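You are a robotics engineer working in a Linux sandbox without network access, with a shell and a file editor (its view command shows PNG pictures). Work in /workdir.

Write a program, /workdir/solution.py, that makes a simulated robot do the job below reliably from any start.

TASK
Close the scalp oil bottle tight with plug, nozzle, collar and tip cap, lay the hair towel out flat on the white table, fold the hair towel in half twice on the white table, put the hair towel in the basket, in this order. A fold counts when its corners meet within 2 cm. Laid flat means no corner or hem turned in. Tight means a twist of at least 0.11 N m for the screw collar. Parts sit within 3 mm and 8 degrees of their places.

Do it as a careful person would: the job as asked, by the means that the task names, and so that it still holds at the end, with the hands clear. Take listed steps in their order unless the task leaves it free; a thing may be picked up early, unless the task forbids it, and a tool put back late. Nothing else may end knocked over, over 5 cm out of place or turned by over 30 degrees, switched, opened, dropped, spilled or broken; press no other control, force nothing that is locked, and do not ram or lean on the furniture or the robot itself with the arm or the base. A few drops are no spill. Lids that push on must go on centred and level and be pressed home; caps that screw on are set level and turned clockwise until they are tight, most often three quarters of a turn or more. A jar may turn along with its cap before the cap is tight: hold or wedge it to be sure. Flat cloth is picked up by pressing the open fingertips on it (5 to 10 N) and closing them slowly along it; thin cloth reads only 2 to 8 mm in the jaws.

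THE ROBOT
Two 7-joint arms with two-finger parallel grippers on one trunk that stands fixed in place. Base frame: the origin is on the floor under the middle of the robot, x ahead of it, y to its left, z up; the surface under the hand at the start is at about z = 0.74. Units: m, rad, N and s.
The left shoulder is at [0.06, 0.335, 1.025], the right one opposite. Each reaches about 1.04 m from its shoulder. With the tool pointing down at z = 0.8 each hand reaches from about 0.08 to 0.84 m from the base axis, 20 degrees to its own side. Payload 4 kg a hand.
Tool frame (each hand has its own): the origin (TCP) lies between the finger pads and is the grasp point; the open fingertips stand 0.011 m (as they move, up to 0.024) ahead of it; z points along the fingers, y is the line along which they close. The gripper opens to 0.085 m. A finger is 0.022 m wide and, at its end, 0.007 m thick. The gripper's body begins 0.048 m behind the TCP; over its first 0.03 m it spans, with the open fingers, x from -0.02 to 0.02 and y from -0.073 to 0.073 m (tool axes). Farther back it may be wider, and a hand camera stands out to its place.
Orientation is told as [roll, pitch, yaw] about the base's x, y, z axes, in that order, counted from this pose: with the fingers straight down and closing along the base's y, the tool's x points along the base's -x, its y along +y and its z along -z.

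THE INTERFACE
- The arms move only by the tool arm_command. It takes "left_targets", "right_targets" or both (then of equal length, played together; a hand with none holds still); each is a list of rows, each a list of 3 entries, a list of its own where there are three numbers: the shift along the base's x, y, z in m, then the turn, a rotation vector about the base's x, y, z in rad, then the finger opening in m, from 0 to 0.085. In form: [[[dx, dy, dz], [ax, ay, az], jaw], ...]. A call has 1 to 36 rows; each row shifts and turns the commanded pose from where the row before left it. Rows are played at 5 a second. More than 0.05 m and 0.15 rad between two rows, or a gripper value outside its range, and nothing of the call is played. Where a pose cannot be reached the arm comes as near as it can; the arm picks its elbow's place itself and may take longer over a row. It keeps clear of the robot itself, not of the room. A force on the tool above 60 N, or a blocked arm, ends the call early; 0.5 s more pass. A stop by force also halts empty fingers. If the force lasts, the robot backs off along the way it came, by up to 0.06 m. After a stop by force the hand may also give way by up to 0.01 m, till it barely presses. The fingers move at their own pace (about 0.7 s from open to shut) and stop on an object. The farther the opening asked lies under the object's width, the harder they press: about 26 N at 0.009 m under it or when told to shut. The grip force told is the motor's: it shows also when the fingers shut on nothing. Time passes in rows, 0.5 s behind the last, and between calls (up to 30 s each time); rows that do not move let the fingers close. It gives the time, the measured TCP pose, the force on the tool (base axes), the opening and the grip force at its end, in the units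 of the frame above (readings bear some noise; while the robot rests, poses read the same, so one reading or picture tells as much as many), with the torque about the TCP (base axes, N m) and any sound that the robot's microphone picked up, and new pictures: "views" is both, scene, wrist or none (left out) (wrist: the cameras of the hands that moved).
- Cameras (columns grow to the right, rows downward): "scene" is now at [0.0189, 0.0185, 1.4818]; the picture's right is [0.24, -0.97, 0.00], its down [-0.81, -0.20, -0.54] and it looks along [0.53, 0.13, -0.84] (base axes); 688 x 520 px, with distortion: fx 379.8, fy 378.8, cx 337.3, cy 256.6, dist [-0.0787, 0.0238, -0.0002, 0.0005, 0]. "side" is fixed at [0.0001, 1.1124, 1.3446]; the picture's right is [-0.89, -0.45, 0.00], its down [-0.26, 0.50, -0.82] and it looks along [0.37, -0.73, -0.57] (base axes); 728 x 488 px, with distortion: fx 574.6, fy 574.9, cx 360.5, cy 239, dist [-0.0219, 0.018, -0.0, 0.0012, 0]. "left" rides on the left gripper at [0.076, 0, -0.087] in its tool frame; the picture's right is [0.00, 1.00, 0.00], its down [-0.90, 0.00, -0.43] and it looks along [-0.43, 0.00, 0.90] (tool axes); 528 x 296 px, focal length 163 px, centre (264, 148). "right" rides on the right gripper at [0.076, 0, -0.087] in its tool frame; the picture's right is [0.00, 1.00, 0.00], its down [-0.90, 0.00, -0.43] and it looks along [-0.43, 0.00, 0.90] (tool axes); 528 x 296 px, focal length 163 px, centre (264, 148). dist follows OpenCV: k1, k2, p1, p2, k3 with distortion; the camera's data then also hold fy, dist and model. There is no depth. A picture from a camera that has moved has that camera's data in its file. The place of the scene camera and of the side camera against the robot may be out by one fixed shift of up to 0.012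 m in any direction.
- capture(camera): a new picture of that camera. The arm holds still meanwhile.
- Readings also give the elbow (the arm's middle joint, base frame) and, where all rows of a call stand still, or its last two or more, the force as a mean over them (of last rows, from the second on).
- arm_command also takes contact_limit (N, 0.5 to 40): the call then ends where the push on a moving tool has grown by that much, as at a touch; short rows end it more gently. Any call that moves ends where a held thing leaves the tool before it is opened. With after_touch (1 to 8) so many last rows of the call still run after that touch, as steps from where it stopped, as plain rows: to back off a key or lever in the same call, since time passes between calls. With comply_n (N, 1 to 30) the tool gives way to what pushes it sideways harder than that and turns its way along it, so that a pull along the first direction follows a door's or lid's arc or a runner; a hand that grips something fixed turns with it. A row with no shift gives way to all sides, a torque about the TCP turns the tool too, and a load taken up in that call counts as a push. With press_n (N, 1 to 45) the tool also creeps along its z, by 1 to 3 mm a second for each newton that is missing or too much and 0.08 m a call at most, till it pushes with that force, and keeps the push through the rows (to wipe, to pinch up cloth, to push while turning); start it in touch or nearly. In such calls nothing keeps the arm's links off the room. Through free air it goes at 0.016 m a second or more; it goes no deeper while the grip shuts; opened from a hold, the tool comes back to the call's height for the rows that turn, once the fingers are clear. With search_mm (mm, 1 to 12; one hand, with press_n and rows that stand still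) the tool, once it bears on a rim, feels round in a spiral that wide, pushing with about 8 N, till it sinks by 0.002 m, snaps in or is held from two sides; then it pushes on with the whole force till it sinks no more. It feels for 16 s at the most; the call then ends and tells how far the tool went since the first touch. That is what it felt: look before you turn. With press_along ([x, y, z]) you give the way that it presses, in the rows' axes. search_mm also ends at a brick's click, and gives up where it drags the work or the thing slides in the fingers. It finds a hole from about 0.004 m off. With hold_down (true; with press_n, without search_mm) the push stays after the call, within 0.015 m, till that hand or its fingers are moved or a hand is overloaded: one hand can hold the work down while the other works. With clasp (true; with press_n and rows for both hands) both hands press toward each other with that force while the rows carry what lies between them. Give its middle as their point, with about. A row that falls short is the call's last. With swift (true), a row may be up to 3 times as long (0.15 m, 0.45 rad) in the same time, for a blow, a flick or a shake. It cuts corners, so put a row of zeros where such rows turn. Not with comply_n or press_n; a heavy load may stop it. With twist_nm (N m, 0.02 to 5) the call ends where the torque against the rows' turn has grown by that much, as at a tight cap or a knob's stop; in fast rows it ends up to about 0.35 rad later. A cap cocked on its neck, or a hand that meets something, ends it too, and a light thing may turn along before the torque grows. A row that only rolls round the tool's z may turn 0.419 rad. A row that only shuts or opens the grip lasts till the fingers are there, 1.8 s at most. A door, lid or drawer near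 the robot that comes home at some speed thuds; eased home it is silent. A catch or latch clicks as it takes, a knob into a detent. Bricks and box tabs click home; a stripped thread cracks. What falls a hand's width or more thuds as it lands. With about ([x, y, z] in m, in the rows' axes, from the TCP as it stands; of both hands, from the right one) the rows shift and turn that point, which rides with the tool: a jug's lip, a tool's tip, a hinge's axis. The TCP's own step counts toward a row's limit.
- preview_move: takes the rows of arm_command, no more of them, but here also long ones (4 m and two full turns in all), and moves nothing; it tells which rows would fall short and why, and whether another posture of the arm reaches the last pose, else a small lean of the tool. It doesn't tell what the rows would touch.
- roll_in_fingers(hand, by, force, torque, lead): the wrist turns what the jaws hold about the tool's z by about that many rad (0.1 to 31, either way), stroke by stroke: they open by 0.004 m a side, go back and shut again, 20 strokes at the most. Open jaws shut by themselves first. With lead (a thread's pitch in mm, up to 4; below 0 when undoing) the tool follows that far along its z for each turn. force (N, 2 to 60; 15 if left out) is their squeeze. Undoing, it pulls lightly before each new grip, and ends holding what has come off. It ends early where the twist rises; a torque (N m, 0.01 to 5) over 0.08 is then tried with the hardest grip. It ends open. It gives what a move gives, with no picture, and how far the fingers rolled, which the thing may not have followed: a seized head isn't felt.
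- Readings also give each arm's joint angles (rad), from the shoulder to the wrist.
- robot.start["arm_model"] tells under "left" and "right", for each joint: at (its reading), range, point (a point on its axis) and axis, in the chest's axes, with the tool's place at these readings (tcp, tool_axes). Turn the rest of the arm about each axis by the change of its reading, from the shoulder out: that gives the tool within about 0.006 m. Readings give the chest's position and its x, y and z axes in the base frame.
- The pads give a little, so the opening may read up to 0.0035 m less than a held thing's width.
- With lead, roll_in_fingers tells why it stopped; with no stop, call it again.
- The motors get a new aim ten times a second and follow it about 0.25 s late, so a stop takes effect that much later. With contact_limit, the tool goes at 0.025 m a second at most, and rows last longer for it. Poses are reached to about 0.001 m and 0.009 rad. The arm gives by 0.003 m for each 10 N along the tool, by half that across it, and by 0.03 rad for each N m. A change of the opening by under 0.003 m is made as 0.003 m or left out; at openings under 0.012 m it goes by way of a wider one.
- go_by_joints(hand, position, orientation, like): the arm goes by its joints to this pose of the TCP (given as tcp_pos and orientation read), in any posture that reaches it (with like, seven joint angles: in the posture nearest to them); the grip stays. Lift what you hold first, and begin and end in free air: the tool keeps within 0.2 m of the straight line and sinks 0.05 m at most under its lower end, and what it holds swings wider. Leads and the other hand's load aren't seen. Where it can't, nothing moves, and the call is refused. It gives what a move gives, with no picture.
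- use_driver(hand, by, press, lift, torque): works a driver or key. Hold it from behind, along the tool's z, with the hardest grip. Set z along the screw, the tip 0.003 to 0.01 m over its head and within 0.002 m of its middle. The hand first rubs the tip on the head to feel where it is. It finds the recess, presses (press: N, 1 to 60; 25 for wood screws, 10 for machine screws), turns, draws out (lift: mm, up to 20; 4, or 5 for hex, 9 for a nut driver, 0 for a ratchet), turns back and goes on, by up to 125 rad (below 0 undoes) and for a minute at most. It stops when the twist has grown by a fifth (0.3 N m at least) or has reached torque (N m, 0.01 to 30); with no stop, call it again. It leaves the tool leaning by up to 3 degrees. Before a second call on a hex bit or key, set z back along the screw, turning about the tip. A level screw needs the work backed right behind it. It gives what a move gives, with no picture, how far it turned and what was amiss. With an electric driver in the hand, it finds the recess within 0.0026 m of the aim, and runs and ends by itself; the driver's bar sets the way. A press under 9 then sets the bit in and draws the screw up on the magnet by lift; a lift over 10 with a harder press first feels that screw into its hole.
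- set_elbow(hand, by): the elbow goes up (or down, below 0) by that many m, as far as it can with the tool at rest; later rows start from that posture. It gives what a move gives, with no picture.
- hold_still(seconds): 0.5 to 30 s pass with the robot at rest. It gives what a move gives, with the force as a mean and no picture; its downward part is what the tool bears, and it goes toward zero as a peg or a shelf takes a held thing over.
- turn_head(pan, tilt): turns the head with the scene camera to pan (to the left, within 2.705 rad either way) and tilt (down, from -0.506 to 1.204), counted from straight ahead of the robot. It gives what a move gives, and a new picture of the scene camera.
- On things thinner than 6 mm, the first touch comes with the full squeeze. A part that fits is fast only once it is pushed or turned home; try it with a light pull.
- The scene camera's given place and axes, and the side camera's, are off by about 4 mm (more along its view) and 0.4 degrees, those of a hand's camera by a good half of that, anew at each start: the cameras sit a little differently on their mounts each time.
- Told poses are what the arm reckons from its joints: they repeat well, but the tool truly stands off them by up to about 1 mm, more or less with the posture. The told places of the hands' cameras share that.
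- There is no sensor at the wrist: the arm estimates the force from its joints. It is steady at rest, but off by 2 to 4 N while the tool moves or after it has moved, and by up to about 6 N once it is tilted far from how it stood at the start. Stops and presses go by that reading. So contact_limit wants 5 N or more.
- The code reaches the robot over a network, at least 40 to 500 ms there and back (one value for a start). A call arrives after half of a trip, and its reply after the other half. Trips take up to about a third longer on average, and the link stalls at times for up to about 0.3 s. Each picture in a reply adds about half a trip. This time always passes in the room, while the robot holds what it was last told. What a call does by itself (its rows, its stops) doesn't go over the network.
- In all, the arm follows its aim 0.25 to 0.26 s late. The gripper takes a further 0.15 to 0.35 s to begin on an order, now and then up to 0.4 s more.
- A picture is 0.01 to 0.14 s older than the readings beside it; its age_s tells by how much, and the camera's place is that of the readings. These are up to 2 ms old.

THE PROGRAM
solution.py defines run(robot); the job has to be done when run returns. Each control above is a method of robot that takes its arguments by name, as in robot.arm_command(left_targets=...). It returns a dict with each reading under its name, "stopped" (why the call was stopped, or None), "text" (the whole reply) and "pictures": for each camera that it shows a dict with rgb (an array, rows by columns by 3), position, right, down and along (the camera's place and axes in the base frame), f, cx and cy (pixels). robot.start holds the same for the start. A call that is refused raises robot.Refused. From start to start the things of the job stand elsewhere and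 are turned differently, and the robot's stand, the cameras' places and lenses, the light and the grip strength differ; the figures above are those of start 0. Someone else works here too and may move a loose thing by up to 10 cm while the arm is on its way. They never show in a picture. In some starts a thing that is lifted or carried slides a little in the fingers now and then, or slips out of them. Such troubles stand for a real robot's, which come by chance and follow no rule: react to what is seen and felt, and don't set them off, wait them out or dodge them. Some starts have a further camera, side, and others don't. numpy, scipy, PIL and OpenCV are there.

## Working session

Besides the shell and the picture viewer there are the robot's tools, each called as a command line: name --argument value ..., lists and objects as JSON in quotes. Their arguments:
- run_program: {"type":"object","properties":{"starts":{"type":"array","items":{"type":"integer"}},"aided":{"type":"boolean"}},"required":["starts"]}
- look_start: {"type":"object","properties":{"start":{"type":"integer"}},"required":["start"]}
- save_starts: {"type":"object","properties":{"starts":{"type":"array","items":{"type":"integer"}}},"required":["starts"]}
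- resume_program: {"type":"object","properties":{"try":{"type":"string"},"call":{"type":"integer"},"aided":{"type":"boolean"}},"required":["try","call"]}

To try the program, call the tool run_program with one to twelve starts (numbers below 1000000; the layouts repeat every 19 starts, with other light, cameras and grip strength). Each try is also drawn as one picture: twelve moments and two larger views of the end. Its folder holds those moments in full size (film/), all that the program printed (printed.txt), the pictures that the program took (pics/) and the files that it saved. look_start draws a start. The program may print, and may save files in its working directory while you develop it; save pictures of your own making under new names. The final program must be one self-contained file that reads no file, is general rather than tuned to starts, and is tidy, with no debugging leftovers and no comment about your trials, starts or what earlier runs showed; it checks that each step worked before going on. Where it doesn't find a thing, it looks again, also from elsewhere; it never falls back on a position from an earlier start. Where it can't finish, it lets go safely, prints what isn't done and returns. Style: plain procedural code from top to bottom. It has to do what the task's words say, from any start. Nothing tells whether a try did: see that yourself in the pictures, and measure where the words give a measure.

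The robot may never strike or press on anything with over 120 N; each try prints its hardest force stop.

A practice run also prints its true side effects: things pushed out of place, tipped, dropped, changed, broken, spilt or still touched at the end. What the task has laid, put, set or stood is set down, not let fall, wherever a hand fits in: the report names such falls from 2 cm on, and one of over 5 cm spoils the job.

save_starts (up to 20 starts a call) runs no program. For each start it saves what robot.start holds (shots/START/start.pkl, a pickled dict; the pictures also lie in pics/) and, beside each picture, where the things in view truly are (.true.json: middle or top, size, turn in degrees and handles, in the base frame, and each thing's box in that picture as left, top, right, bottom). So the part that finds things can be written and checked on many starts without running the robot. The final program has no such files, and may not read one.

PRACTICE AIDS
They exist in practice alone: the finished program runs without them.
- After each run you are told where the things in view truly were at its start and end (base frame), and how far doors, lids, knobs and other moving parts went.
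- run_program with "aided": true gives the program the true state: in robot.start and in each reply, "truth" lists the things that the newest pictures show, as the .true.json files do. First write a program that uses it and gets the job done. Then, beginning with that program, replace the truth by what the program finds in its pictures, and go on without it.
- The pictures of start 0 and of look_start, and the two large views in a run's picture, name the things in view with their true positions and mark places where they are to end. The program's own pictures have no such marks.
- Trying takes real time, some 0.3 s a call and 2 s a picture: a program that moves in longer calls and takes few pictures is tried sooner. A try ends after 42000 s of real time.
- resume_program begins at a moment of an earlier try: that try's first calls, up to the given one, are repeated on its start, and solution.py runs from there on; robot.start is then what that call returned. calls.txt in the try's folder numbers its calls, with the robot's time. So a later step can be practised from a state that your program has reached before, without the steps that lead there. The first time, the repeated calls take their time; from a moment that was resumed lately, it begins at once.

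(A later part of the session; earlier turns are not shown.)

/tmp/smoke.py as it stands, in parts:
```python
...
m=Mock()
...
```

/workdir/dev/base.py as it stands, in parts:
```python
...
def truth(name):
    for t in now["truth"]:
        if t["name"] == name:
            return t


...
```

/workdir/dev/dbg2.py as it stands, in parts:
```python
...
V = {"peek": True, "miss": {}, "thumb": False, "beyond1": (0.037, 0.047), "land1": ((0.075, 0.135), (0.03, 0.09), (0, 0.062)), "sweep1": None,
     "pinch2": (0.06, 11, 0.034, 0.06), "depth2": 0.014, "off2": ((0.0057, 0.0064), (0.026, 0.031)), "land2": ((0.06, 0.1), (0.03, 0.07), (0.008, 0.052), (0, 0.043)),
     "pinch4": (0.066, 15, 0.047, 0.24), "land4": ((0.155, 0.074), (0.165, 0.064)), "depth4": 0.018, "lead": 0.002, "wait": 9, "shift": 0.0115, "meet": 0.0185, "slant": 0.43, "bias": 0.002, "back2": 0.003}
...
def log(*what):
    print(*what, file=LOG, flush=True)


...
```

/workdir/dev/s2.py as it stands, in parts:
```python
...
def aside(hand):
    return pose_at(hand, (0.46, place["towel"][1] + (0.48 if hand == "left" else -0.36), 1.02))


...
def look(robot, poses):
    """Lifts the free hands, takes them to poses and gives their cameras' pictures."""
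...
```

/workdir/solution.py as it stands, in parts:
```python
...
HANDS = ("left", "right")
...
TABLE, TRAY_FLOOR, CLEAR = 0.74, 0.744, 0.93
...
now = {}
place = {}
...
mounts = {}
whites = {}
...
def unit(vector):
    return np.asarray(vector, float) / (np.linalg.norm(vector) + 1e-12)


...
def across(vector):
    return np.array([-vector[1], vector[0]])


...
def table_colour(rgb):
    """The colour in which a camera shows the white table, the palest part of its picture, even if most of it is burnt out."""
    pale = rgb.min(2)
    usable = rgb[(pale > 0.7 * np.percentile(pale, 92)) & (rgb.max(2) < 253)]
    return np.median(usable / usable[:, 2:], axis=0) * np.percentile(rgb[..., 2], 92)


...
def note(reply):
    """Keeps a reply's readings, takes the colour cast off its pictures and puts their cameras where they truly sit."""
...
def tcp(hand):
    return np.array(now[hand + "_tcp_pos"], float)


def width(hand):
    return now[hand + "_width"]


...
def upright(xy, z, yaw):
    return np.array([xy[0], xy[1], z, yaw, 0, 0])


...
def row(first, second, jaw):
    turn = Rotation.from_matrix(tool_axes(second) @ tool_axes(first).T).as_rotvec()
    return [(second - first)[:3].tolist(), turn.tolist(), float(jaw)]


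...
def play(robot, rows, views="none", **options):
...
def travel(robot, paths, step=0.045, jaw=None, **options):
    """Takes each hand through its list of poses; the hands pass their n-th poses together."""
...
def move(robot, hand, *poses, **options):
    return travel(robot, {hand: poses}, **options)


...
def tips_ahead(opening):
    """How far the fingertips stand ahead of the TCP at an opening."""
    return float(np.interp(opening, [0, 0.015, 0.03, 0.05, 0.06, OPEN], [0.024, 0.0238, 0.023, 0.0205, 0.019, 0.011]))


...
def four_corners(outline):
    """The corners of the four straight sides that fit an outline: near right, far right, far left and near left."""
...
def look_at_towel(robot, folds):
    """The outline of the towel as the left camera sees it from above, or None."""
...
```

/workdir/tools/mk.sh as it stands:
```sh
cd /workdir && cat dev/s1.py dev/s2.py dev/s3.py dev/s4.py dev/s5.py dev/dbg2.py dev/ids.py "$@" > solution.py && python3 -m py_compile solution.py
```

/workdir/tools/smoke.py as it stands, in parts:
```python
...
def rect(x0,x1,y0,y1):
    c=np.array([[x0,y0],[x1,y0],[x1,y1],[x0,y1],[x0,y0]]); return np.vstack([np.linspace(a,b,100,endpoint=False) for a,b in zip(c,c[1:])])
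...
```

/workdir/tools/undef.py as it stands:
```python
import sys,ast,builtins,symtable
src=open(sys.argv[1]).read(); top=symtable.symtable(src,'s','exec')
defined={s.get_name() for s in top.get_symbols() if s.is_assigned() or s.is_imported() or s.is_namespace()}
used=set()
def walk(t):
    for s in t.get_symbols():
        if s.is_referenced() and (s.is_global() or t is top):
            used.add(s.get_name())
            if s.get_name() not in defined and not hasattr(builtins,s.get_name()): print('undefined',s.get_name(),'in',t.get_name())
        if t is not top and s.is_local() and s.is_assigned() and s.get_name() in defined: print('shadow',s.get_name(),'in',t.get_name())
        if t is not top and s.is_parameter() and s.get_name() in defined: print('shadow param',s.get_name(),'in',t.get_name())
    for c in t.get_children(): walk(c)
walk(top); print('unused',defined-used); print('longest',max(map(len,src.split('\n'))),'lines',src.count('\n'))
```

```bash
cd /workdir && cat > dev/rp.py <<'EOF'


_job, _meet, _let_go, _pinch, _stow = do_job, corners_meet, let_go, pinch, stow


def close_bottle(robot):
    return True


def layers():
    c = np.array(truth("hair towel")["own_corners"])
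    if "order" not in V:
        V["order"] = np.argsort(c[:, 2])
    return c[V["order"]]


def state(tag):
    if not truth("hair towel"):
        return log(tag, "not seen")
    c = layers() * 1000
    d = c[:, :2] - c[0, :2]
    f = lambda a: np.round(a).astype(int).tolist()
    said = ("STATE", tag, "L1", f(c[0, :2]), "x", f(d[1:, 0]), "y", f(d[1:, 1]), "z", f(c[:, 2] - 740), "= %.0f" % np.linalg.norm(d[:, None] - d, axis=2).max(), "top", truth("hair towel")["top_z"])
    log(*said)
    if V.get("resumed"):
        print(*said)


def spread(robot, start, way, reach=0.078, h=0.016, tilt=0.05):
    yaw = -np.pi if abs(way[1]) > 0.5 else -np.pi / 2

    def at(gap, z, behind=0.0):
        return upright(start + ((gap - behind) / 2 + 0.004) * way, TABLE + z + tips_ahead(gap), yaw) + [0, 0, 0, 0, *(-tilt * across(way))]

    move(robot, "left", at(0.014, 0.06), jaw=0.014, step=0.03)
    move(robot, "left", at(0.014, h), step=0.012)
    gaps = np.arange(0.018, reach + 0.001, 0.004)
    poses = [at(0.014, h)] + [at(gap, h, 0.004) for gap in gaps] + [at(gaps[-1], h)] * 2
    rows = [row(a, b, gap) for a, b, gap in zip(poses, poses[1:], [*gaps, gaps[-1], gaps[-1]])]
    play(robot, {"left": rows})
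    log("   spread", now["stopped"], now["left_force"], width("left"), round(tcp("left")[2] - TABLE - tips_ahead(width("left")), 4))
    move(robot, "left", at(gaps[-1], 0.035), at(gaps[-1], 0.08), step=0.02, views="wrist")


def spreads(robot, **options):
    for tag, way, back, side in (("y far", (0, 1), 0.125, 0.022), ("y", (0, 1), 0.092, 0.018), ("x far", (-1, 0), 0.14, 0.02), ("x", (-1, 0), 0.092, 0.018)):
        way = np.array(way, float)
        inward = np.array([1.0, 0]) if way[1] else np.array([0, -1.0])
        spread(robot, layers()[3, :2] - back * way + side * inward, way, **options)
        state("spread " + tag)


def squeezes(robot, depths=(0.005, 0.01, 0.015), inset=0.025):
    outline = look_at_towel(robot, 2)
    right, _, _, left = four_corners(outline)
    way = unit(left - right)
    ahead = -across(way)
    c = layers()
    nose, edge = right + inset * ahead, np.array([left[0], c[:, 1].max() + 0.002]) + inset * ahead
    log("   squeeze width", np.linalg.norm(edge - nose))

    def at(push, z, slack=0.0):
        return {"left": [upright(edge + (0.009 - push) * way, TABLE + z + 0.024, -np.pi) + [0, 0, 0, 0, -0.1, 0]],
                "right": [upright(nose - (0.009 + slack) * way, TABLE + z + 0.024, -np.pi) + [0, 0, 0, 0, 0.1, 0]]}

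    travel(robot, at(-0.01, 0.2, 0.01), jaw=0)
    for depth in depths:
        travel(robot, at(-0.01, 0.04, 0.008), step=0.03)
        travel(robot, at(-0.01, 0.002, 0.008), step=0.015)
        travel(robot, at(depth, 0.002), step=0.004, views="wrist")
        log("   hands", (tcp("left") * 1000).round().tolist(), (tcp("right") * 1000).round().tolist(), now["stopped"], now["left_force"], now["right_force"])
        state("  pressed %d" % (depth * 1000))
        travel(robot, at(-0.01, 0.002, 0.008), step=0.005)
        travel(robot, at(-0.01, 0.06, 0.008), step=0.02, views="wrist")
        state("squeeze %d" % (depth * 1000))
    travel(robot, at(-0.01, 0.2, 0.01))
    return look_at_towel(robot, 2)


def corners_meet(robot, outline):
    _meet(robot, outline)
    state("F2")
    for test in (spreads, squeezes)[::1 if V["k"] % 2 else -1]:
        test(robot)
        _meet(robot, look_at_towel(robot, 2))
    return True


def stow(robot, outline):
    outline = _stow(robot, look_at_towel(robot, 2))
    state("BASKET")
    return outline


def take_out(robot, outline):
    return False


def do_job(robot):
    if robot.start["clock"] > 1:
        V["resumed"] = True
        for hand in HANDS:
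            whites[hand], mounts[hand] = table_colour(robot.start["pictures"]["left"]["rgb"]), np.zeros(3)
        note(robot.start)
        b = np.array([0.497, -0.187])
        place.update(edge=b[0] - 0.19, basket=(b, 0.0), towel=b + [0.06, 0.327])
        state("start")
        spreads(robot)
        return 4
    V.update(cap=5000, peek=False, k=int(robot.start["pictures"]["left"]["rgb"][:20, :20].sum()) % 6)
    log("START", V["k"])
    try:
        return _job(robot)
    except TimeoutError:
        log("CAP")
        return 0
EOF
sh tools/mk.sh dev/rp.py && python3 tools/undef.py solution.py; cat tools/smoke.py | head -60
```

```text
shadow seen in misfit
shadow seen in sample
shadow param count in still
shadow count in play
shadow seen in hold_bottle
shadow count in tips_of
shadow corners in has_shape
shadow param layers in pinch
shadow param layers in take_hold
shadow param layers in take_up
unused {'run', 'known', 'start_id', '_let_go', '_pinch'}
longest 411 lines 1450
# kinematic smoke test of the changed functions, with vision stubbed
exec(open('/workdir/solution.py').read())
import pickle,json
class Mock:
    class Refused(Exception): pass
    def __init__(s):
        s.start=pickle.load(open('/workdir/shots/134/start.pkl','rb')); s.r={k:v for k,v in s.start.items() if k!='pictures'}; s.w=.006
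    def arm_command(s,views=None,**k):
        for h in HANDS:
            rows=k.get(h+'_targets')
            if not rows: continue
            p=np.array(s.r[h+'_tcp_pos'],float); R=Rotation.from_euler('xyz',s.r[h+'_orientation'])
            j=list(s.r[h+'_joint angles']); y0=pose_of(h)[3]-easy_yaw(h,p)
            for d,a,jaw in rows:
                json.dumps([d,a,jaw]); assert np.linalg.norm(d)<=.05 and np.linalg.norm(a)<=.15,(d,a)
                e=easy_yaw(h,p); p=p+d; R=Rotation.from_rotvec(a)*R; y0+=a[2]-(easy_yaw(h,p)-e)
            j[6]=y0*(-1 if h=='left' else 1); j[1]=.4; j[2]=0
            s.r.update({h+'_tcp_pos':p.tolist(),h+'_orientation':R.as_euler('xyz').tolist(),h+'_width':max(jaw,s.w),h+'_joint angles':j})
        s.r.update(stopped=None,text='snap rose to the torque'); return dict(s.r,pictures=s.start['pictures'] if views=='wrist' else {})
    def roll_in_fingers(s,**k): return dict(s.r)
Mock.capture=lambda s,camera:dict(s.r,pictures=s.start["pictures"]); Mock.go_by_joints=lambda s,**k:dict(s.r); m=Mock()
if "V" in globals(): V.update(peek=False,stows=0,cycle=False,order="ABEDA",kind="A",bite=.018)
for h in HANDS: whites[h],mounts[h]=table_colour(m.start['pictures'][h]['rgb']),np.zeros(3)
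note(m.start); b=np.array([.495,-.288]); place.update(edge=.305,basket=(b,0.),towel=b+[.06,.327],tray=(np.array([.436,.371]),0.),heap=np.array([[.5,.1]]*30),yaw=-5.2,bottle=np.array([.496,.367]),plug=np.array([.43,.4]),nozzle=None,collar=None,cap=None)
corner_seen=lambda p,g,*a:g
def rect(x0,x1,y0,y1):
    c=np.array([[x0,y0],[x1,y0],[x1,y1],[x0,y1],[x0,y0]]); return np.vstack([np.linspace(a,b,100,endpoint=False) for a,b in zip(c,c[1:])])
_loc=locate; locate=lambda r,n:-5.2; m.w=.042; print('carry',carry_bottle(m,'bottle',np.array([.375,.242])),tcp('left').round(3)); print(top_is(m,'bottle'),clear_yaw('plug')); 
m.w=.006; look(m,{h:aside(h) for h in HANDS}); fold_once(m,rect(.33,.78,-.11,.19)); print(tcp('left').round(3),tcp('right').round(3))
fold_twice(m,rect(.35,.575,-.11,.19)); print(tcp('left').round(3),tcp('right').round(3))
m.w=.013; o=rect(.35,.575,.04,.195); print(has_shape(o,2),has_shape(o,3)); print(stow(m,o),tcp('right').round(3)); hands_off(m)
look(m,{h:aside(h) for h in HANDS}); m.w=.006; print('take out',take_out(m,rect(.38,.6,-.36,-.21)),tcp('right').round(3))
```

```bash
cd /tmp && python3 - <<'EOF'
src=open('/workdir/tools/smoke.py').read().split("_loc=locate")[0]
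exec(src)
m.w=0
truth=lambda n:{"own_corners":[[.354,.19,.743],[.351,.199,.749],[.347,.197,.755],[.361,.182,.762]],"top_z":.775,"lies_open":.2}
look(m,{h:aside(h) for h in HANDS})
look_at_towel=lambda r,k:(look(m,{h:aside(h) for h in HANDS}),rect(.35,.575,.045,.2))[1]
spreads(m); print(tcp('left')); squeezes(m); print(open('log.txt').read()[-1500:])
EOF
```

```text
Traceback (most recent call last):
  File "<stdin>", line 7, in <module>
  File "<string>", line 1383, in spreads
  File "<string>", line 1348, in layers
IndexError: only integers, slices (`:`), ellipsis (`...`), numpy.newaxis (`None`) and integer or boolean arrays are valid indices
```

```bash
cd /tmp && python3 - <<'EOF'
src=open('/workdir/tools/smoke.py').read().split("_loc=locate")[0]
exec(src); V.pop("order")
m.w=0
truth=lambda n:{"own_corners":[[.354,.19,.743],[.351,.199,.749],[.347,.197,.755],[.361,.182,.762]],"top_z":.775,"lies_open":.2}
look(m,{h:aside(h) for h in HANDS})
look_at_towel=lambda r,k:(look(m,{h:aside(h) for h in HANDS}),rect(.35,.575,.045,.2))[1]
spreads(m); print(tcp('left')); squeezes(m); print(open('log.txt').read()[-1500:])
EOF
```

```text
[0.41    0.164   0.83324]
   spread None [0.0, 0.0, 0.0] 0.078 0.016
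STATE spread y far L1 [354, 190] x [-3, -7, 7] y [9, 7, -8] z [3, 9, 15, 22] = 21 top 0.775
   spread None [0.0, 0.0, 0.0] 0.078 0.016
STATE spread y L1 [354, 190] x [-3, -7, 7] y [9, 7, -8] z [3, 9, 15, 22] = 21 top 0.775
   spread None [0.0, 0.0, 0.0] 0.078 0.016
STATE spread x far L1 [354, 190] x [-3, -7, 7] y [9, 7, -8] z [3, 9, 15, 22] = 21 top 0.775
   spread None [0.0, 0.0, 0.0] 0.078 0.016
STATE spread x L1 [354, 190] x [-3, -7, 7] y [9, 7, -8] z [3, 9, 15, 22] = 21 top 0.775
   squeeze width 0.15600000000039999
   hands [375.0, 205.0, 766.0] [375.0, 36.0, 766.0] None [0.0, 0.0, 0.0] [0.0, 0.0, 0.0]
STATE   pressed 5 L1 [354, 190] x [-3, -7, 7] y [9, 7, -8] z [3, 9, 15, 22] = 21 top 0.775
STATE squeeze 5 L1 [354, 190] x [-3, -7, 7] y [9, 7, -8] z [3, 9, 15, 22] = 21 top 0.775
   hands [375.0, 200.0, 766.0] [375.0, 36.0, 766.0] None [0.0, 0.0, 0.0] [0.0, 0.0, 0.0]
STATE   pressed 10 L1 [354, 190] x [-3, -7, 7] y [9, 7, -8] z [3, 9, 15, 22] = 21 top 0.775
STATE squeeze 10 L1 [354, 190] x [-3, -7, 7] y [9, 7, -8] z [3, 9, 15, 22] = 21 top 0.775
   hands [375.0, 195.0, 766.0] [375.0, 36.0, 766.0] None [0.0, 0.0, 0.0] [0.0, 0.0, 0.0]
STATE   pressed 15 L1 [354, 190] x [-3, -7, 7] y [9, 7, -8] z [3, 9, 15, 22] = 21 top 0.775
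STATE squeeze 15 L1 [354, 190] x [-3, -7, 7] y [9, 7, -8] z [3, 9, 15, 22] = 21 top 0.775
```

run_program --starts '[168,169,170,179,180,181,184,186,187,188,189,190]' --aided true

```text
start 168: the program ran to its end; ended at 371 s after 121 calls; force stops 0; side effects: none; picture: runs/068_start168/film.png
truly, at the start (base frame, m): scalp oil bottle middle [0.516, 0.475, 0.794], turned -85.0 degrees; nozzle middle [0.449, 0.439, 0.763], turned -85.0 degrees; drip plug middle [0.444, 0.497, 0.753], turned -85.0 degrees; screw collar middle [0.387, 0.435, 0.753], turned -85.0 degrees; tip cap middle [0.384, 0.491, 0.752], turned -85.0 degrees; hair towel middle [0.529, 0.164, 0.766], its own corners [[0.596, 0.236, 0.743], [0.527, 0.178, 0.743], [0.398, 0.239, 0.743], [0.573, 0.116, 0.783]], 20% lying open; white table top [0.665, 0.172, 0.74], turned 90.0 degrees; towel basket top [0.495, -0.188, 0.744], turned -90.0 degrees; small yellow tray middle [0.456, 0.47, 0.745], turned -85.0 degrees; basket middle [0.495, -0.188, 0.762], turned -90.0 degrees
truly, at the end (base frame, m): scalp oil bottle middle [0.516, 0.475, 0.794], turned -85.0 degrees; nozzle middle [0.449, 0.439, 0.763], turned -85.0 degrees; drip plug middle [0.444, 0.497, 0.753], turned -85.0 degrees; screw collar middle [0.387, 0.435, 0.753], turned -85.0 degrees; tip cap middle [0.384, 0.491, 0.752], turned -85.0 degrees; hair towel middle [0.499, -0.188, 0.755], its own corners [[0.397, -0.109, 0.754], [0.395, -0.113, 0.749], [0.389, -0.126, 0.747], [0.394, -0.129, 0.764]], 27% lying open; white table top [0.665, 0.172, 0.74], turned 90.0 degrees; towel basket top [0.495, -0.188, 0.744], turned -90.0 degrees; small yellow tray middle [0.456, 0.47, 0.745], turned -85.0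 degrees; basket middle [0.495, -0.188, 0.762], turned -90.0 degrees; mini blender base middle [0.739, -0.103, 0.782], turned -90.0 degrees; yellow t-shirt middle [0.722, 0.433, 0.772], its own corners (two of the hem, then the upper outer ends) [[0.801, 0.437, 0.741], [0.729, 0.429, 0.741], [0.673, 0.531, 0.741], [0.777, 0.356, 0.741]], the middle of its top edge [0.638, 0.456, 0.745], 21% lying open
The job is done.

start 169: the program ran to its end; ended at 405 s after 133 calls; force stops 0; side effects: none; picture: runs/068_start169/film.png
truly, at the start (base frame, m): scalp oil bottle middle [0.613, 0.529, 0.794], turned -92.0 degrees; nozzle middle [0.543, 0.501, 0.763], turned -92.0 degrees; drip plug middle [0.544, 0.559, 0.753], turned -92.0 degrees; screw collar middle [0.481, 0.505, 0.753], turned -92.0 degrees; tip cap middle [0.484, 0.561, 0.752], turned -92.0 degrees; hair towel middle [0.629, 0.214, 0.766], its own corners [[0.696, 0.286, 0.743], [0.627, 0.228, 0.743], [0.498, 0.289, 0.743], [0.673, 0.166, 0.783]], 20% lying open; towel basket top [0.595, -0.138, 0.744], turned -90.0 degrees; basket middle [0.595, -0.138, 0.762], turned -90.0 degrees; small yellow tray middle [0.553, 0.531, 0.745], turned -92.0 degrees
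truly, at the end (base frame, m): scalp oil bottle middle [0.613, 0.529, 0.794], turned -92.0 degrees; nozzle middle [0.543, 0.501, 0.763], turned -92.0 degrees; drip plug middle [0.544, 0.559, 0.753], turned -92.0 degrees; screw collar middle [0.481, 0.505, 0.753], turned -92.0 degrees; tip cap middle [0.484, 0.561, 0.752], turned -92.0 degrees; hair towel middle [0.615, -0.136, 0.756], its own corners [[0.494, -0.071, 0.751], [0.498, -0.067, 0.747], [0.524, -0.234, 0.747], [0.489, -0.081, 0.753]], 30% lying open; white table top [0.765, 0.222, 0.74], turned 90.0 degrees; towel basket top [0.595, -0.138, 0.744], turned -90.0 degrees; small yellow tray middle [0.553, 0.531, 0.745], turned -92.0 degrees; basket middle [0.595, -0.138, 0.762], turned -90.0 degrees; mini blender base middle [0.839, -0.053, 0.782], turned -90.0 degrees
Not done: fold it twice, put it in the basket.

start 170: the program ran to its end; ended at 397 s after 122 calls; force stops 0; side effects: none; picture: runs/068_start170/film.png
truly, at the start (base frame, m): scalp oil bottle middle [0.552, 0.437, 0.794], turned -80.0 degrees; nozzle middle [0.488, 0.395, 0.763], turned -80.0 degrees; drip plug middle [0.478, 0.452, 0.753], turned -80.0 degrees; screw collar middle [0.427, 0.386, 0.753], turned -80.0 degrees; tip cap middle [0.419, 0.441, 0.752], turned -80.0 degrees; hair towel middle [0.529, 0.114, 0.766], its own corners [[0.596, 0.186, 0.743], [0.527, 0.128, 0.743], [0.398, 0.189, 0.743], [0.573, 0.066, 0.783]], 20% lying open; white table top [0.665, 0.122, 0.74], turned 90.0 degrees; towel basket top [0.495, -0.238, 0.744], turned -90.0 degrees; small yellow tray middle [0.493, 0.426, 0.745], turned -80.0 degrees; yellow t-shirt middle [0.722, 0.383, 0.772], its own corners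 (two of the hem, then the upper outer ends) [[0.801, 0.387, 0.741], [0.729, 0.379, 0.741], [0.673, 0.481, 0.741], [0.777, 0.306, 0.741]], the middle of its top edge [0.638, 0.406, 0.745], 21% lying open
truly, at the end (base frame, m): scalp oil bottle middle [0.552, 0.437, 0.794], turned -80.0 degrees; nozzle middle [0.488, 0.395, 0.763], turned -80.0 degrees; drip plug middle [0.478, 0.452, 0.753], turned -80.0 degrees; screw collar middle [0.427, 0.386, 0.753], turned -80.0 degrees; tip cap middle [0.419, 0.441, 0.752], turned -80.0 degrees; hair towel middle [0.495, -0.251, 0.757], its own corners [[0.413, -0.155, 0.753], [0.411, -0.161, 0.749], [0.406, -0.17, 0.747], [0.401, -0.165, 0.763]], 27% lying open; white table top [0.665, 0.122, 0.74], turned 90.0 degrees; towel basket top [0.495, -0.238, 0.744], turned -90.0 degrees; small yellow tray middle [0.493, 0.426, 0.745], turned -80.0 degrees; basket middle [0.495, -0.238, 0.762], turned -90.0 degrees; mini blender base middle [0.739, -0.153, 0.782], turned -90.0 degrees; yellow t-shirt middle [0.722, 0.383, 0.772], its own corners (two of the hem, then the upper outer ends) [[0.801, 0.387, 0.741], [0.729, 0.379, 0.741], [0.673, 0.481, 0.741], [0.777, 0.306, 0.741]], the middle of its top edge [0.638, 0.406, 0.745], 21% lying open
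The job is done.

start 179: the program ran to its end; ended at 493 s after 146 calls; force stops 0; side effects: none; picture: runs/068_start179/film.png
truly, at the start (base frame, m): scalp oil bottle middle [0.529, 0.418, 0.794], turned -103.0 degrees; nozzle middle [0.454, 0.404, 0.763], turned -103.0 degrees; drip plug middle [0.467, 0.46, 0.753], turned -103.0 degrees; screw collar middle [0.394, 0.419, 0.753], turned -103.0 degrees; tip cap middle [0.408, 0.473, 0.752], turned -103.0 degrees; hair towel middle [0.529, 0.114, 0.766], its own corners [[0.596, 0.186, 0.743], [0.527, 0.128, 0.743], [0.398, 0.189, 0.743], [0.573, 0.066, 0.783]], 20% lying open; white table top [0.665, 0.122, 0.74], turned 90.0 degrees; towel basket top [0.495, -0.238, 0.744], turned -90.0 degrees; basket middle [0.495, -0.238, 0.762], turned -90.0 degrees; small yellow tray middle [0.471, 0.431, 0.745], turned -103.0 degrees
truly, at the end (base frame, m): scalp oil bottle middle [0.529, 0.418, 0.794], turned -103.0 degrees; nozzle middle [0.454, 0.404, 0.763], turned -103.0 degrees; drip plug middle [0.467, 0.46, 0.753], turned -103.0 degrees; screw collar middle [0.394, 0.419, 0.753], turned -103.0 degrees; tip cap middle [0.408, 0.473, 0.752], turned -103.0 degrees; hair towel middle [0.511, -0.247, 0.758], its own corners [[0.407, -0.167, 0.755], [0.408, -0.17, 0.749], [0.427, -0.182, 0.747], [0.399, -0.189, 0.756]], 27% lying open; white table top [0.665, 0.122, 0.74], turned 90.0 degrees; towel basket top [0.495, -0.238, 0.744], turned -90.0 degrees; small yellow tray middle [0.471, 0.431, 0.745], turned -103.0 degrees; basket middle [0.495, -0.238, 0.762], turned -90.0 degrees; mini blender base middle [0.739, -0.153, 0.782], turned -90.0 degrees; yellow t-shirt middle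 [0.722, 0.383, 0.772], its own corners (two of the hem, then the upper outer ends) [[0.801, 0.388, 0.741], [0.729, 0.379, 0.741], [0.673, 0.481, 0.741], [0.777, 0.306, 0.741]], the middle of its top edge [0.638, 0.406, 0.745], 21% lying open
The job is done.

start 180: the program ran to its end; ended at 366 s after 121 calls; force stops 0; side effects: none; picture: runs/068_start180/film.png
truly, at the start (base frame, m): scalp oil bottle middle [0.543, 0.455, 0.794], turned -75.0 degrees; nozzle middle [0.483, 0.408, 0.763], turned -75.0 degrees; drip plug middle [0.468, 0.464, 0.753], turned -75.0 degrees; screw collar middle [0.423, 0.394, 0.753], turned -75.0 degrees; tip cap middle [0.41, 0.449, 0.752], turned -75.0 degrees; hair towel middle [0.529, 0.114, 0.766], its own corners [[0.596, 0.186, 0.743], [0.527, 0.128, 0.743], [0.398, 0.189, 0.743], [0.573, 0.066, 0.783]], 20% lying open; white table top [0.665, 0.122, 0.74], turned 90.0 degrees; towel basket top [0.495, -0.238, 0.744], turned -90.0 degrees; small yellow tray middle [0.485, 0.44, 0.745], turned -75.0 degrees; yellow t-shirt middle [0.722, 0.383, 0.772], its own corners (two of the hem, then the upper outer ends) [[0.801, 0.388, 0.741], [0.729, 0.379, 0.741], [0.673, 0.481, 0.741], [0.777, 0.306, 0.741]], the middle of its top edge [0.638, 0.406, 0.745], 21% lying open; basket middle [0.495, -0.238, 0.762], turned -90.0 degrees
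truly, at the end (base frame, m): scalp oil bottle middle [0.543, 0.455, 0.794], turned -75.0 degrees; nozzle middle [0.483, 0.408, 0.763], turned -75.0 degrees; drip plug middle [0.468, 0.464, 0.753], turned -75.0 degrees; screw collar middle [0.423, 0.394, 0.753], turned -75.0 degrees; tip cap middle [0.41, 0.449, 0.752], turned -75.0 degrees; hair towel middle [0.498, -0.249, 0.758], its own corners [[0.41, -0.155, 0.758], [0.412, -0.159, 0.747], [0.409, -0.168, 0.747], [0.397, -0.175, 0.766]], 27% lying open; white table top [0.665, 0.122, 0.74], turned 90.0 degrees; towel basket top [0.495, -0.238, 0.744], turned -90.0 degrees; small yellow tray middle [0.485, 0.44, 0.745], turned -75.0 degrees; basket middle [0.495, -0.238, 0.762], turned -90.0 degrees; mini blender base middle [0.739, -0.153, 0.782], turned -90.0 degrees; yellow t-shirt middle [0.722, 0.383, 0.772], its own corners (two of the hem, then the upper outer ends) [[0.801, 0.388, 0.741], [0.729, 0.379, 0.741], [0.673, 0.481, 0.741], [0.777, 0.306, 0.741]], the middle of its top edge [0.638, 0.406, 0.745], 21% lying open
The job is done.

start 181: the program ran to its end; ended at 378 s after 121 calls; force stops 0; side effects: none; picture: runs/068_start181/film.png
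truly, at the start (base frame, m): scalp oil bottle middle [0.5, 0.528, 0.794], turned -98.0 degrees; nozzle middle [0.427, 0.508, 0.763], turned -98.0 degrees; drip plug middle [0.435, 0.565, 0.753], turned -98.0 degrees; screw collar middle [0.366, 0.518, 0.753], turned -98.0 degrees; tip cap middle [0.375, 0.574, 0.752], turned -98.0 degrees; hair towel middle [0.529, 0.214, 0.766], its own corners [[0.596, 0.286, 0.743], [0.527, 0.228, 0.743], [0.398, 0.289, 0.743], [0.573, 0.166, 0.783]], 20% lying open; white table top [0.665, 0.222, 0.74], turned 90.0 degrees; towel basket top [0.495, -0.138, 0.744], turned -90.0 degrees; small yellow tray middle [0.441, 0.536, 0.745], turned -98.0 degrees; basket middle [0.495, -0.138, 0.762], turned -90.0 degrees
truly, at the end (base frame, m): scalp oil bottle middle [0.5, 0.528, 0.794], turned -98.0 degrees; nozzle middle [0.427, 0.508, 0.763], turned -98.0 degrees; drip plug middle [0.435, 0.565, 0.753], turned -98.0 degrees; screw collar middle [0.366, 0.518, 0.753], turned -98.0 degrees; tip cap middle [0.375, 0.574, 0.752], turned -98.0 degrees; hair towel middle [0.491, -0.153, 0.758], its own corners [[0.401, -0.064, 0.754], [0.405, -0.065, 0.749], [0.412, -0.071, 0.747], [0.393, -0.08, 0.765]], 26% lying open; white table top [0.665, 0.222, 0.74], turned 90.0 degrees; towel basket top [0.495, -0.138, 0.744], turned -90.0 degrees; small yellow tray middle [0.441, 0.536, 0.745], turned -98.0 degrees; basket middle [0.495, -0.138, 0.762], turned -90.0 degrees; mini blender base middle [0.739, -0.053, 0.782], turned -90.0 degrees; yellow t-shirt middle [0.722, 0.483, 0.772], its own corners (two of the hem, then the upper outer ends) [[0.801, 0.487, 0.741], [0.729, 0.479, 0.741], [0.673, 0.581, 0.741], [0.777, 0.406, 0.741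]], the middle of its top edge [0.638, 0.506, 0.745], 21% lying open
The job is done.

start 184: the program ran to its end; ended at 397 s after 132 calls; force stops 0; side effects: none; picture: runs/068_start184/film.png
truly, at the start (base frame, m): scalp oil bottle middle [0.514, 0.553, 0.794], turned -80.0 degrees; nozzle middle [0.451, 0.511, 0.763], turned -80.0 degrees; drip plug middle [0.44, 0.568, 0.753], turned -80.0 degrees; screw collar middle [0.389, 0.502, 0.753], turned -80.0 degrees; tip cap middle [0.381, 0.557, 0.752], turned -80.0 degrees; hair towel middle [0.529, 0.214, 0.766], its own corners [[0.596, 0.286, 0.743], [0.527, 0.228, 0.743], [0.398, 0.289, 0.743], [0.573, 0.166, 0.783]], 20% lying open; white table top [0.665, 0.222, 0.74], turned 90.0 degrees; towel basket top [0.484, -0.136, 0.744], turned -91.0 degrees; small yellow tray middle [0.455, 0.542, 0.745], turned -80.0 degrees; basket middle [0.484, -0.136, 0.762], turned -91.0 degrees; yellow t-shirt middle [0.722, 0.483, 0.772], its own corners (two of the hem, then the upper outer ends) [[0.801, 0.487, 0.741], [0.729, 0.479, 0.741], [0.673, 0.581, 0.741], [0.777, 0.406, 0.741]], the middle of its top edge [0.638, 0.506, 0.745], 21% lying open
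truly, at the end (base frame, m): scalp oil bottle middle [0.514, 0.553, 0.794], turned -80.0 degrees; nozzle middle [0.451, 0.511, 0.763], turned -80.0 degrees; drip plug middle [0.44, 0.568, 0.753], turned -80.0 degrees; screw collar middle [0.389, 0.502, 0.753], turned -80.0 degrees; tip cap middle [0.381, 0.557, 0.752], turned -80.0 degrees; hair towel middle [0.477, -0.147, 0.757], its own corners [[0.376, -0.062, 0.749], [0.383, -0.065, 0.747], [0.4, -0.068, 0.747], [0.372, -0.08, 0.756]], 27% lying open; white table top [0.665, 0.222, 0.74], turned 90.0 degrees; towel basket top [0.484, -0.136, 0.744], turned -91.0 degrees; small yellow tray middle [0.455, 0.542, 0.745], turned -80.0 degrees; basket middle [0.484, -0.136, 0.762], turned -91.0 degrees; mini blender base middle [0.739, -0.053, 0.782], turned -90.0 degrees; yellow t-shirt middle [0.722, 0.483, 0.772], its own corners (two of the hem, then the upper outer ends) [[0.801, 0.487, 0.741], [0.729, 0.479, 0.741], [0.673, 0.581, 0.741], [0.777, 0.406, 0.741]], the middle of its top edge [0.638, 0.506, 0.745], 21% lying open
The job is done.

start 186: the program ran to its end; ended at 631 s after 203 calls; force stops 0; side effects: none; picture: runs/068_start186/film.png
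truly, at the start (base frame, m): scalp oil bottle middle [0.548, 0.555, 0.794], turned -101.0 degrees; nozzle middle [0.474, 0.54, 0.763], turned -101.0 degrees; drip plug middle [0.485, 0.597, 0.753], turned -101.0 degrees; screw collar middle [0.413, 0.554, 0.753], turned -101.0 degrees; tip cap middle [0.426, 0.609, 0.752], turned -101.0 degrees; hair towel middle [0.529, 0.264, 0.766], its own corners [[0.596, 0.336, 0.743], [0.527, 0.278, 0.743], [0.398, 0.339, 0.743], [0.573, 0.216, 0.783]], 20% lying open; white table top [0.665, 0.272, 0.74], turned 90.0 degrees; towel basket top [0.495, -0.088, 0.744], turned -90.0 degrees; small yellow tray middle [0.489, 0.567, 0.745], turned -101.0 degrees; basket middle [0.495, -0.088, 0.762], turned -90.0 degrees; yellow t-shirt middle [0.722, 0.533, 0.772], its own corners (two of the hem, then the upper outer ends) [[0.801, 0.538, 0.741], [0.729, 0.529, 0.741], [0.673, 0.631, 0.741], [0.777, 0.456, 0.741]], the middle of its top edge [0.638, 0.556, 0.745], 21% lying open
truly, at the end (base frame, m): scalp oil bottle middle [0.548, 0.555, 0.794], turned -101.0 degrees; nozzle middle [0.474, 0.54, 0.763], turned -101.0 degrees; drip plug middle [0.485, 0.597, 0.753], turned -101.0 degrees; screw collar middle [0.413, 0.554, 0.753], turned -101.0 degrees; tip cap middle [0.426, 0.609, 0.752], turned -101.0 degrees; hair towel middle [0.558, 0.27, 0.748], its own corners [[0.297, 0.167, 0.761], [0.558, 0.155, 0.743], [0.781, 0.416, 0.766], [0.608, 0.325, 0.752]], 53% lying open; white table top [0.665, 0.272, 0.74], turned 90.0 degrees; yellow t-shirt middle [0.722, 0.533, 0.772], its own corners (two of the hem, then the upper outer ends) [[0.801, 0.538, 0.741], [0.729, 0.529, 0.741], [0.673, 0.631, 0.741], [0.777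, 0.456, 0.741]], the middle of its top edge [0.638, 0.556, 0.745], 21% lying open; leaflet middle [0.924, 0.512, 0.873], turned -90.0 degrees; basket middle [0.495, -0.088, 0.762], turned -90.0 degrees; small yellow tray middle [0.489, 0.567, 0.745], turned -101.0 degrees; leaflet middle [0.924, 0.032, 0.873], turned -90.0 degrees; mini blender base middle [0.739, -0.003, 0.782], turned -90.0 degrees
Not done: close the bottle, lay the towel out flat, fold it twice, put it in the basket.

start 187: the program ran to its end; ended at 372 s after 121 calls; force stops 0; side effects: none; picture: runs/068_start187/film.png
truly, at the start (base frame, m): scalp oil bottle middle [0.516, 0.475, 0.794], turned -85.0 degrees; nozzle middle [0.449, 0.439, 0.763], turned -85.0 degrees; drip plug middle [0.444, 0.497, 0.753], turned -85.0 degrees; screw collar middle [0.387, 0.435, 0.753], turned -85.0 degrees; tip cap middle [0.384, 0.491, 0.752], turned -85.0 degrees; hair towel middle [0.529, 0.164, 0.766], its own corners [[0.596, 0.236, 0.743], [0.527, 0.178, 0.743], [0.398, 0.239, 0.743], [0.573, 0.116, 0.783]], 20% lying open; white table top [0.665, 0.172, 0.74], turned 90.0 degrees; towel basket top [0.495, -0.188, 0.744], turned -90.0 degrees; small yellow tray middle [0.456, 0.47, 0.745], turned -85.0 degrees; basket middle [0.495, -0.188, 0.762], turned -90.0 degrees; yellow t-shirt middle [0.722, 0.433, 0.772], its own corners (two of the hem, then the upper outer ends) [[0.801, 0.437, 0.741], [0.729, 0.429, 0.741], [0.673, 0.531, 0.741], [0.777, 0.356, 0.741]], the middle of its top edge [0.638, 0.456, 0.745], 21% lying open
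truly, at the end (base frame, m): scalp oil bottle middle [0.516, 0.475, 0.794], turned -85.0 degrees; nozzle middle [0.449, 0.439, 0.763], turned -85.0 degrees; drip plug middle [0.444, 0.497, 0.753], turned -85.0 degrees; screw collar middle [0.387, 0.435, 0.753], turned -85.0 degrees; tip cap middle [0.384, 0.491, 0.752], turned -85.0 degrees; hair towel middle [0.493, -0.192, 0.755], its own corners [[0.393, -0.112, 0.753], [0.393, -0.115, 0.747], [0.387, -0.128, 0.747], [0.391, -0.129, 0.765]], 27% lying open; white table top [0.665, 0.172, 0.74], turned 90.0 degrees; towel basket top [0.495, -0.188, 0.744], turned -90.0 degrees; small yellow tray middle [0.456, 0.47, 0.745], turned -85.0 degrees; basket middle [0.495, -0.188, 0.762], turned -90.0 degrees; mini blender base middle [0.739, -0.103, 0.782], turned -90.0 degrees; yellow t-shirt middle [0.722, 0.433, 0.772], its own corners (two of the hem, then the upper outer ends) [[0.801, 0.437, 0.741], [0.729, 0.429, 0.741], [0.673, 0.531, 0.741], [0.777, 0.356, 0.741]], the middle of its top edge [0.638, 0.456, 0.745], 21% lying open
The job is done.

start 188: the program ran to its end; ended at 471 s after 145 calls; force stops 0; side effects: none; picture: runs/068_start188/film.png
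truly, at the start (base frame, m): scalp oil bottle middle [0.614, 0.529, 0.794], turned -92.0 degrees; nozzle middle [0.543, 0.501, 0.763], turned -92.0 degrees; drip plug middle [0.544, 0.559, 0.753], turned -92.0 degrees; screw collar middle [0.481, 0.505, 0.753], turned -92.0 degrees; tip cap middle [0.484, 0.561, 0.752], turned -92.0 degrees; hair towel middle [0.629, 0.214, 0.766], its own corners [[0.696, 0.286, 0.743], [0.627, 0.228, 0.743], [0.498, 0.289, 0.743], [0.673, 0.166, 0.783]], 20% lying open; towel basket top [0.595, -0.138, 0.744], turned -90.0 degrees; small yellow tray middle [0.554, 0.531, 0.745], turned -92.0 degrees; basket middle [0.595, -0.138, 0.762], turned -90.0 degrees
truly, at the end (base frame, m): scalp oil bottle middle [0.614, 0.529, 0.794], turned -92.0 degrees; nozzle middle [0.543, 0.501, 0.763], turned -92.0 degrees; drip plug middle [0.544, 0.559, 0.753], turned -92.0 degrees; screw collar middle [0.481, 0.505, 0.753], turned -92.0 degrees; tip cap middle [0.484, 0.561, 0.752], turned -92.0 degrees; hair towel middle [0.585, -0.156, 0.758], its own corners [[0.493, -0.066, 0.753], [0.496, -0.072, 0.75], [0.493, -0.083, 0.747], [0.489, -0.082, 0.765]], 27% lying open; white table top [0.765, 0.222, 0.74], turned 90.0 degrees; towel basket top [0.595, -0.138, 0.744], turned -90.0 degrees; small yellow tray middle [0.554, 0.531, 0.745], turned -92.0 degrees; basket middle [0.595, -0.138, 0.762], turned -90.0 degrees; mini blender base middle [0.839, -0.053, 0.782], turned -90.0 degrees
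The job is done.

start 189: the program ran to its end; ended at 379 s after 121 calls; force stops 0; side effects: none; picture: runs/068_start189/film.png
truly, at the start (base frame, m): scalp oil bottle middle [0.552, 0.437, 0.794], turned -80.0 degrees; nozzle middle [0.488, 0.395, 0.763], turned -80.0 degrees; drip plug middle [0.478, 0.452, 0.753], turned -80.0 degrees; screw collar middle [0.427, 0.386, 0.753], turned -80.0 degrees; tip cap middle [0.419, 0.441, 0.752], turned -80.0 degrees; hair towel middle [0.529, 0.114, 0.766], its own corners [[0.596, 0.186, 0.743], [0.527, 0.128, 0.743], [0.398, 0.189, 0.743], [0.573, 0.066, 0.783]], 20% lying open; white table top [0.665, 0.122, 0.74], turned 90.0 degrees; towel basket top [0.495, -0.238, 0.744], turned -90.0 degrees; small yellow tray middle [0.493, 0.427, 0.745], turned -80.0 degrees; basket middle [0.495, -0.238, 0.762], turned -90.0 degrees; yellow t-shirt middle [0.722, 0.383, 0.772], its own corners (two of the hem, then the upper outer ends) [[0.801, 0.388, 0.741], [0.729, 0.379, 0.741], [0.673, 0.481, 0.741], [0.777, 0.306, 0.741]], the middle of its top edge [0.638, 0.406, 0.745], 21% lying open
truly, at the end (base frame, m): scalp oil bottle middle [0.552, 0.437, 0.794], turned -80.0 degrees; nozzle middle [0.488, 0.395, 0.763], turned -80.0 degrees; drip plug middle [0.478, 0.452, 0.753], turned -80.0 degrees; screw collar middle [0.427, 0.386, 0.753], turned -80.0 degrees; tip cap middle [0.419, 0.441, 0.752], turned -80.0 degrees; hair towel middle [0.505, -0.249, 0.756], its own corners [[0.409, -0.162, 0.756], [0.407, -0.164, 0.75], [0.417, -0.17, 0.747], [0.4, -0.186, 0.763]], 27% lying open; white table top [0.665, 0.122, 0.74], turned 90.0 degrees; towel basket top [0.495, -0.238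, 0.744], turned -90.0 degrees; small yellow tray middle [0.493, 0.427, 0.745], turned -80.0 degrees; basket middle [0.495, -0.238, 0.762], turned -90.0 degrees; mini blender base middle [0.739, -0.153, 0.782], turned -90.0 degrees; yellow t-shirt middle [0.722, 0.383, 0.772], its own corners (two of the hem, then the upper outer ends) [[0.801, 0.388, 0.741], [0.729, 0.379, 0.741], [0.673, 0.481, 0.741], [0.777, 0.306, 0.741]], the middle of its top edge [0.638, 0.406, 0.745], 21% lying open
The job is done.

start 190: the program ran to its end; ended at 378 s after 121 calls; force stops 0; side effects: none; picture: runs/068_start190/film.png
truly, at the start (base frame, m): scalp oil bottle middle [0.564, 0.478, 0.794], turned -93.0 degrees; nozzle middle [0.492, 0.452, 0.763], turned -93.0 degrees; drip plug middle [0.496, 0.51, 0.753], turned -93.0 degrees; screw collar middle [0.431, 0.457, 0.753], turned -93.0 degrees; tip cap middle [0.436, 0.513, 0.752], turned -93.0 degrees; hair towel middle [0.529, 0.164, 0.766], its own corners [[0.596, 0.236, 0.743], [0.527, 0.178, 0.743], [0.398, 0.239, 0.743], [0.573, 0.116, 0.783]], 20% lying open; white table top [0.665, 0.172, 0.74], turned 90.0 degrees; towel basket top [0.495, -0.188, 0.744], turned -90.0 degrees; small yellow tray middle [0.504, 0.481, 0.745], turned -93.0 degrees; yellow t-shirt middle [0.722, 0.433, 0.772], its own corners (two of the hem, then the upper outer ends) [[0.801, 0.437, 0.741], [0.729, 0.429, 0.741], [0.673, 0.531, 0.741], [0.777, 0.356, 0.741]], the middle of its top edge [0.638, 0.456, 0.745], 21% lying open; basket middle [0.495, -0.188, 0.762], turned -90.0 degrees
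truly, at the end (base frame, m): scalp oil bottle middle [0.564, 0.478, 0.794], turned -93.0 degrees; nozzle middle [0.492, 0.452, 0.763], turned -93.0 degrees; drip plug middle [0.496, 0.51, 0.753], turned -93.0 degrees; screw collar middle [0.431, 0.457, 0.753], turned -93.0 degrees; tip cap middle [0.436, 0.513, 0.752], turned -93.0 degrees; hair towel middle [0.507, -0.2, 0.758], its own corners [[0.411, -0.115, 0.752], [0.413, -0.118, 0.747], [0.424, -0.137, 0.747], [0.395, -0.133, 0.764]], 27% lying open; white table top [0.665, 0.172, 0.74], turned 90.0 degrees; towel basket top [0.495, -0.188, 0.744], turned -90.0 degrees; small yellow tray middle [0.504, 0.481, 0.745], turned -93.0 degrees; basket middle [0.495, -0.188, 0.762], turned -90.0 degrees; mini blender base middle [0.739, -0.103, 0.782], turned -90.0 degrees; yellow t-shirt middle [0.722, 0.433, 0.772], its own corners (two of the hem, then the upper outer ends) [[0.801, 0.437, 0.741], [0.729, 0.429, 0.741], [0.673, 0.531, 0.741], [0.777, 0.356, 0.741]], the middle of its top edge [0.638, 0.456, 0.745], 21% lying open
The job is done.
```

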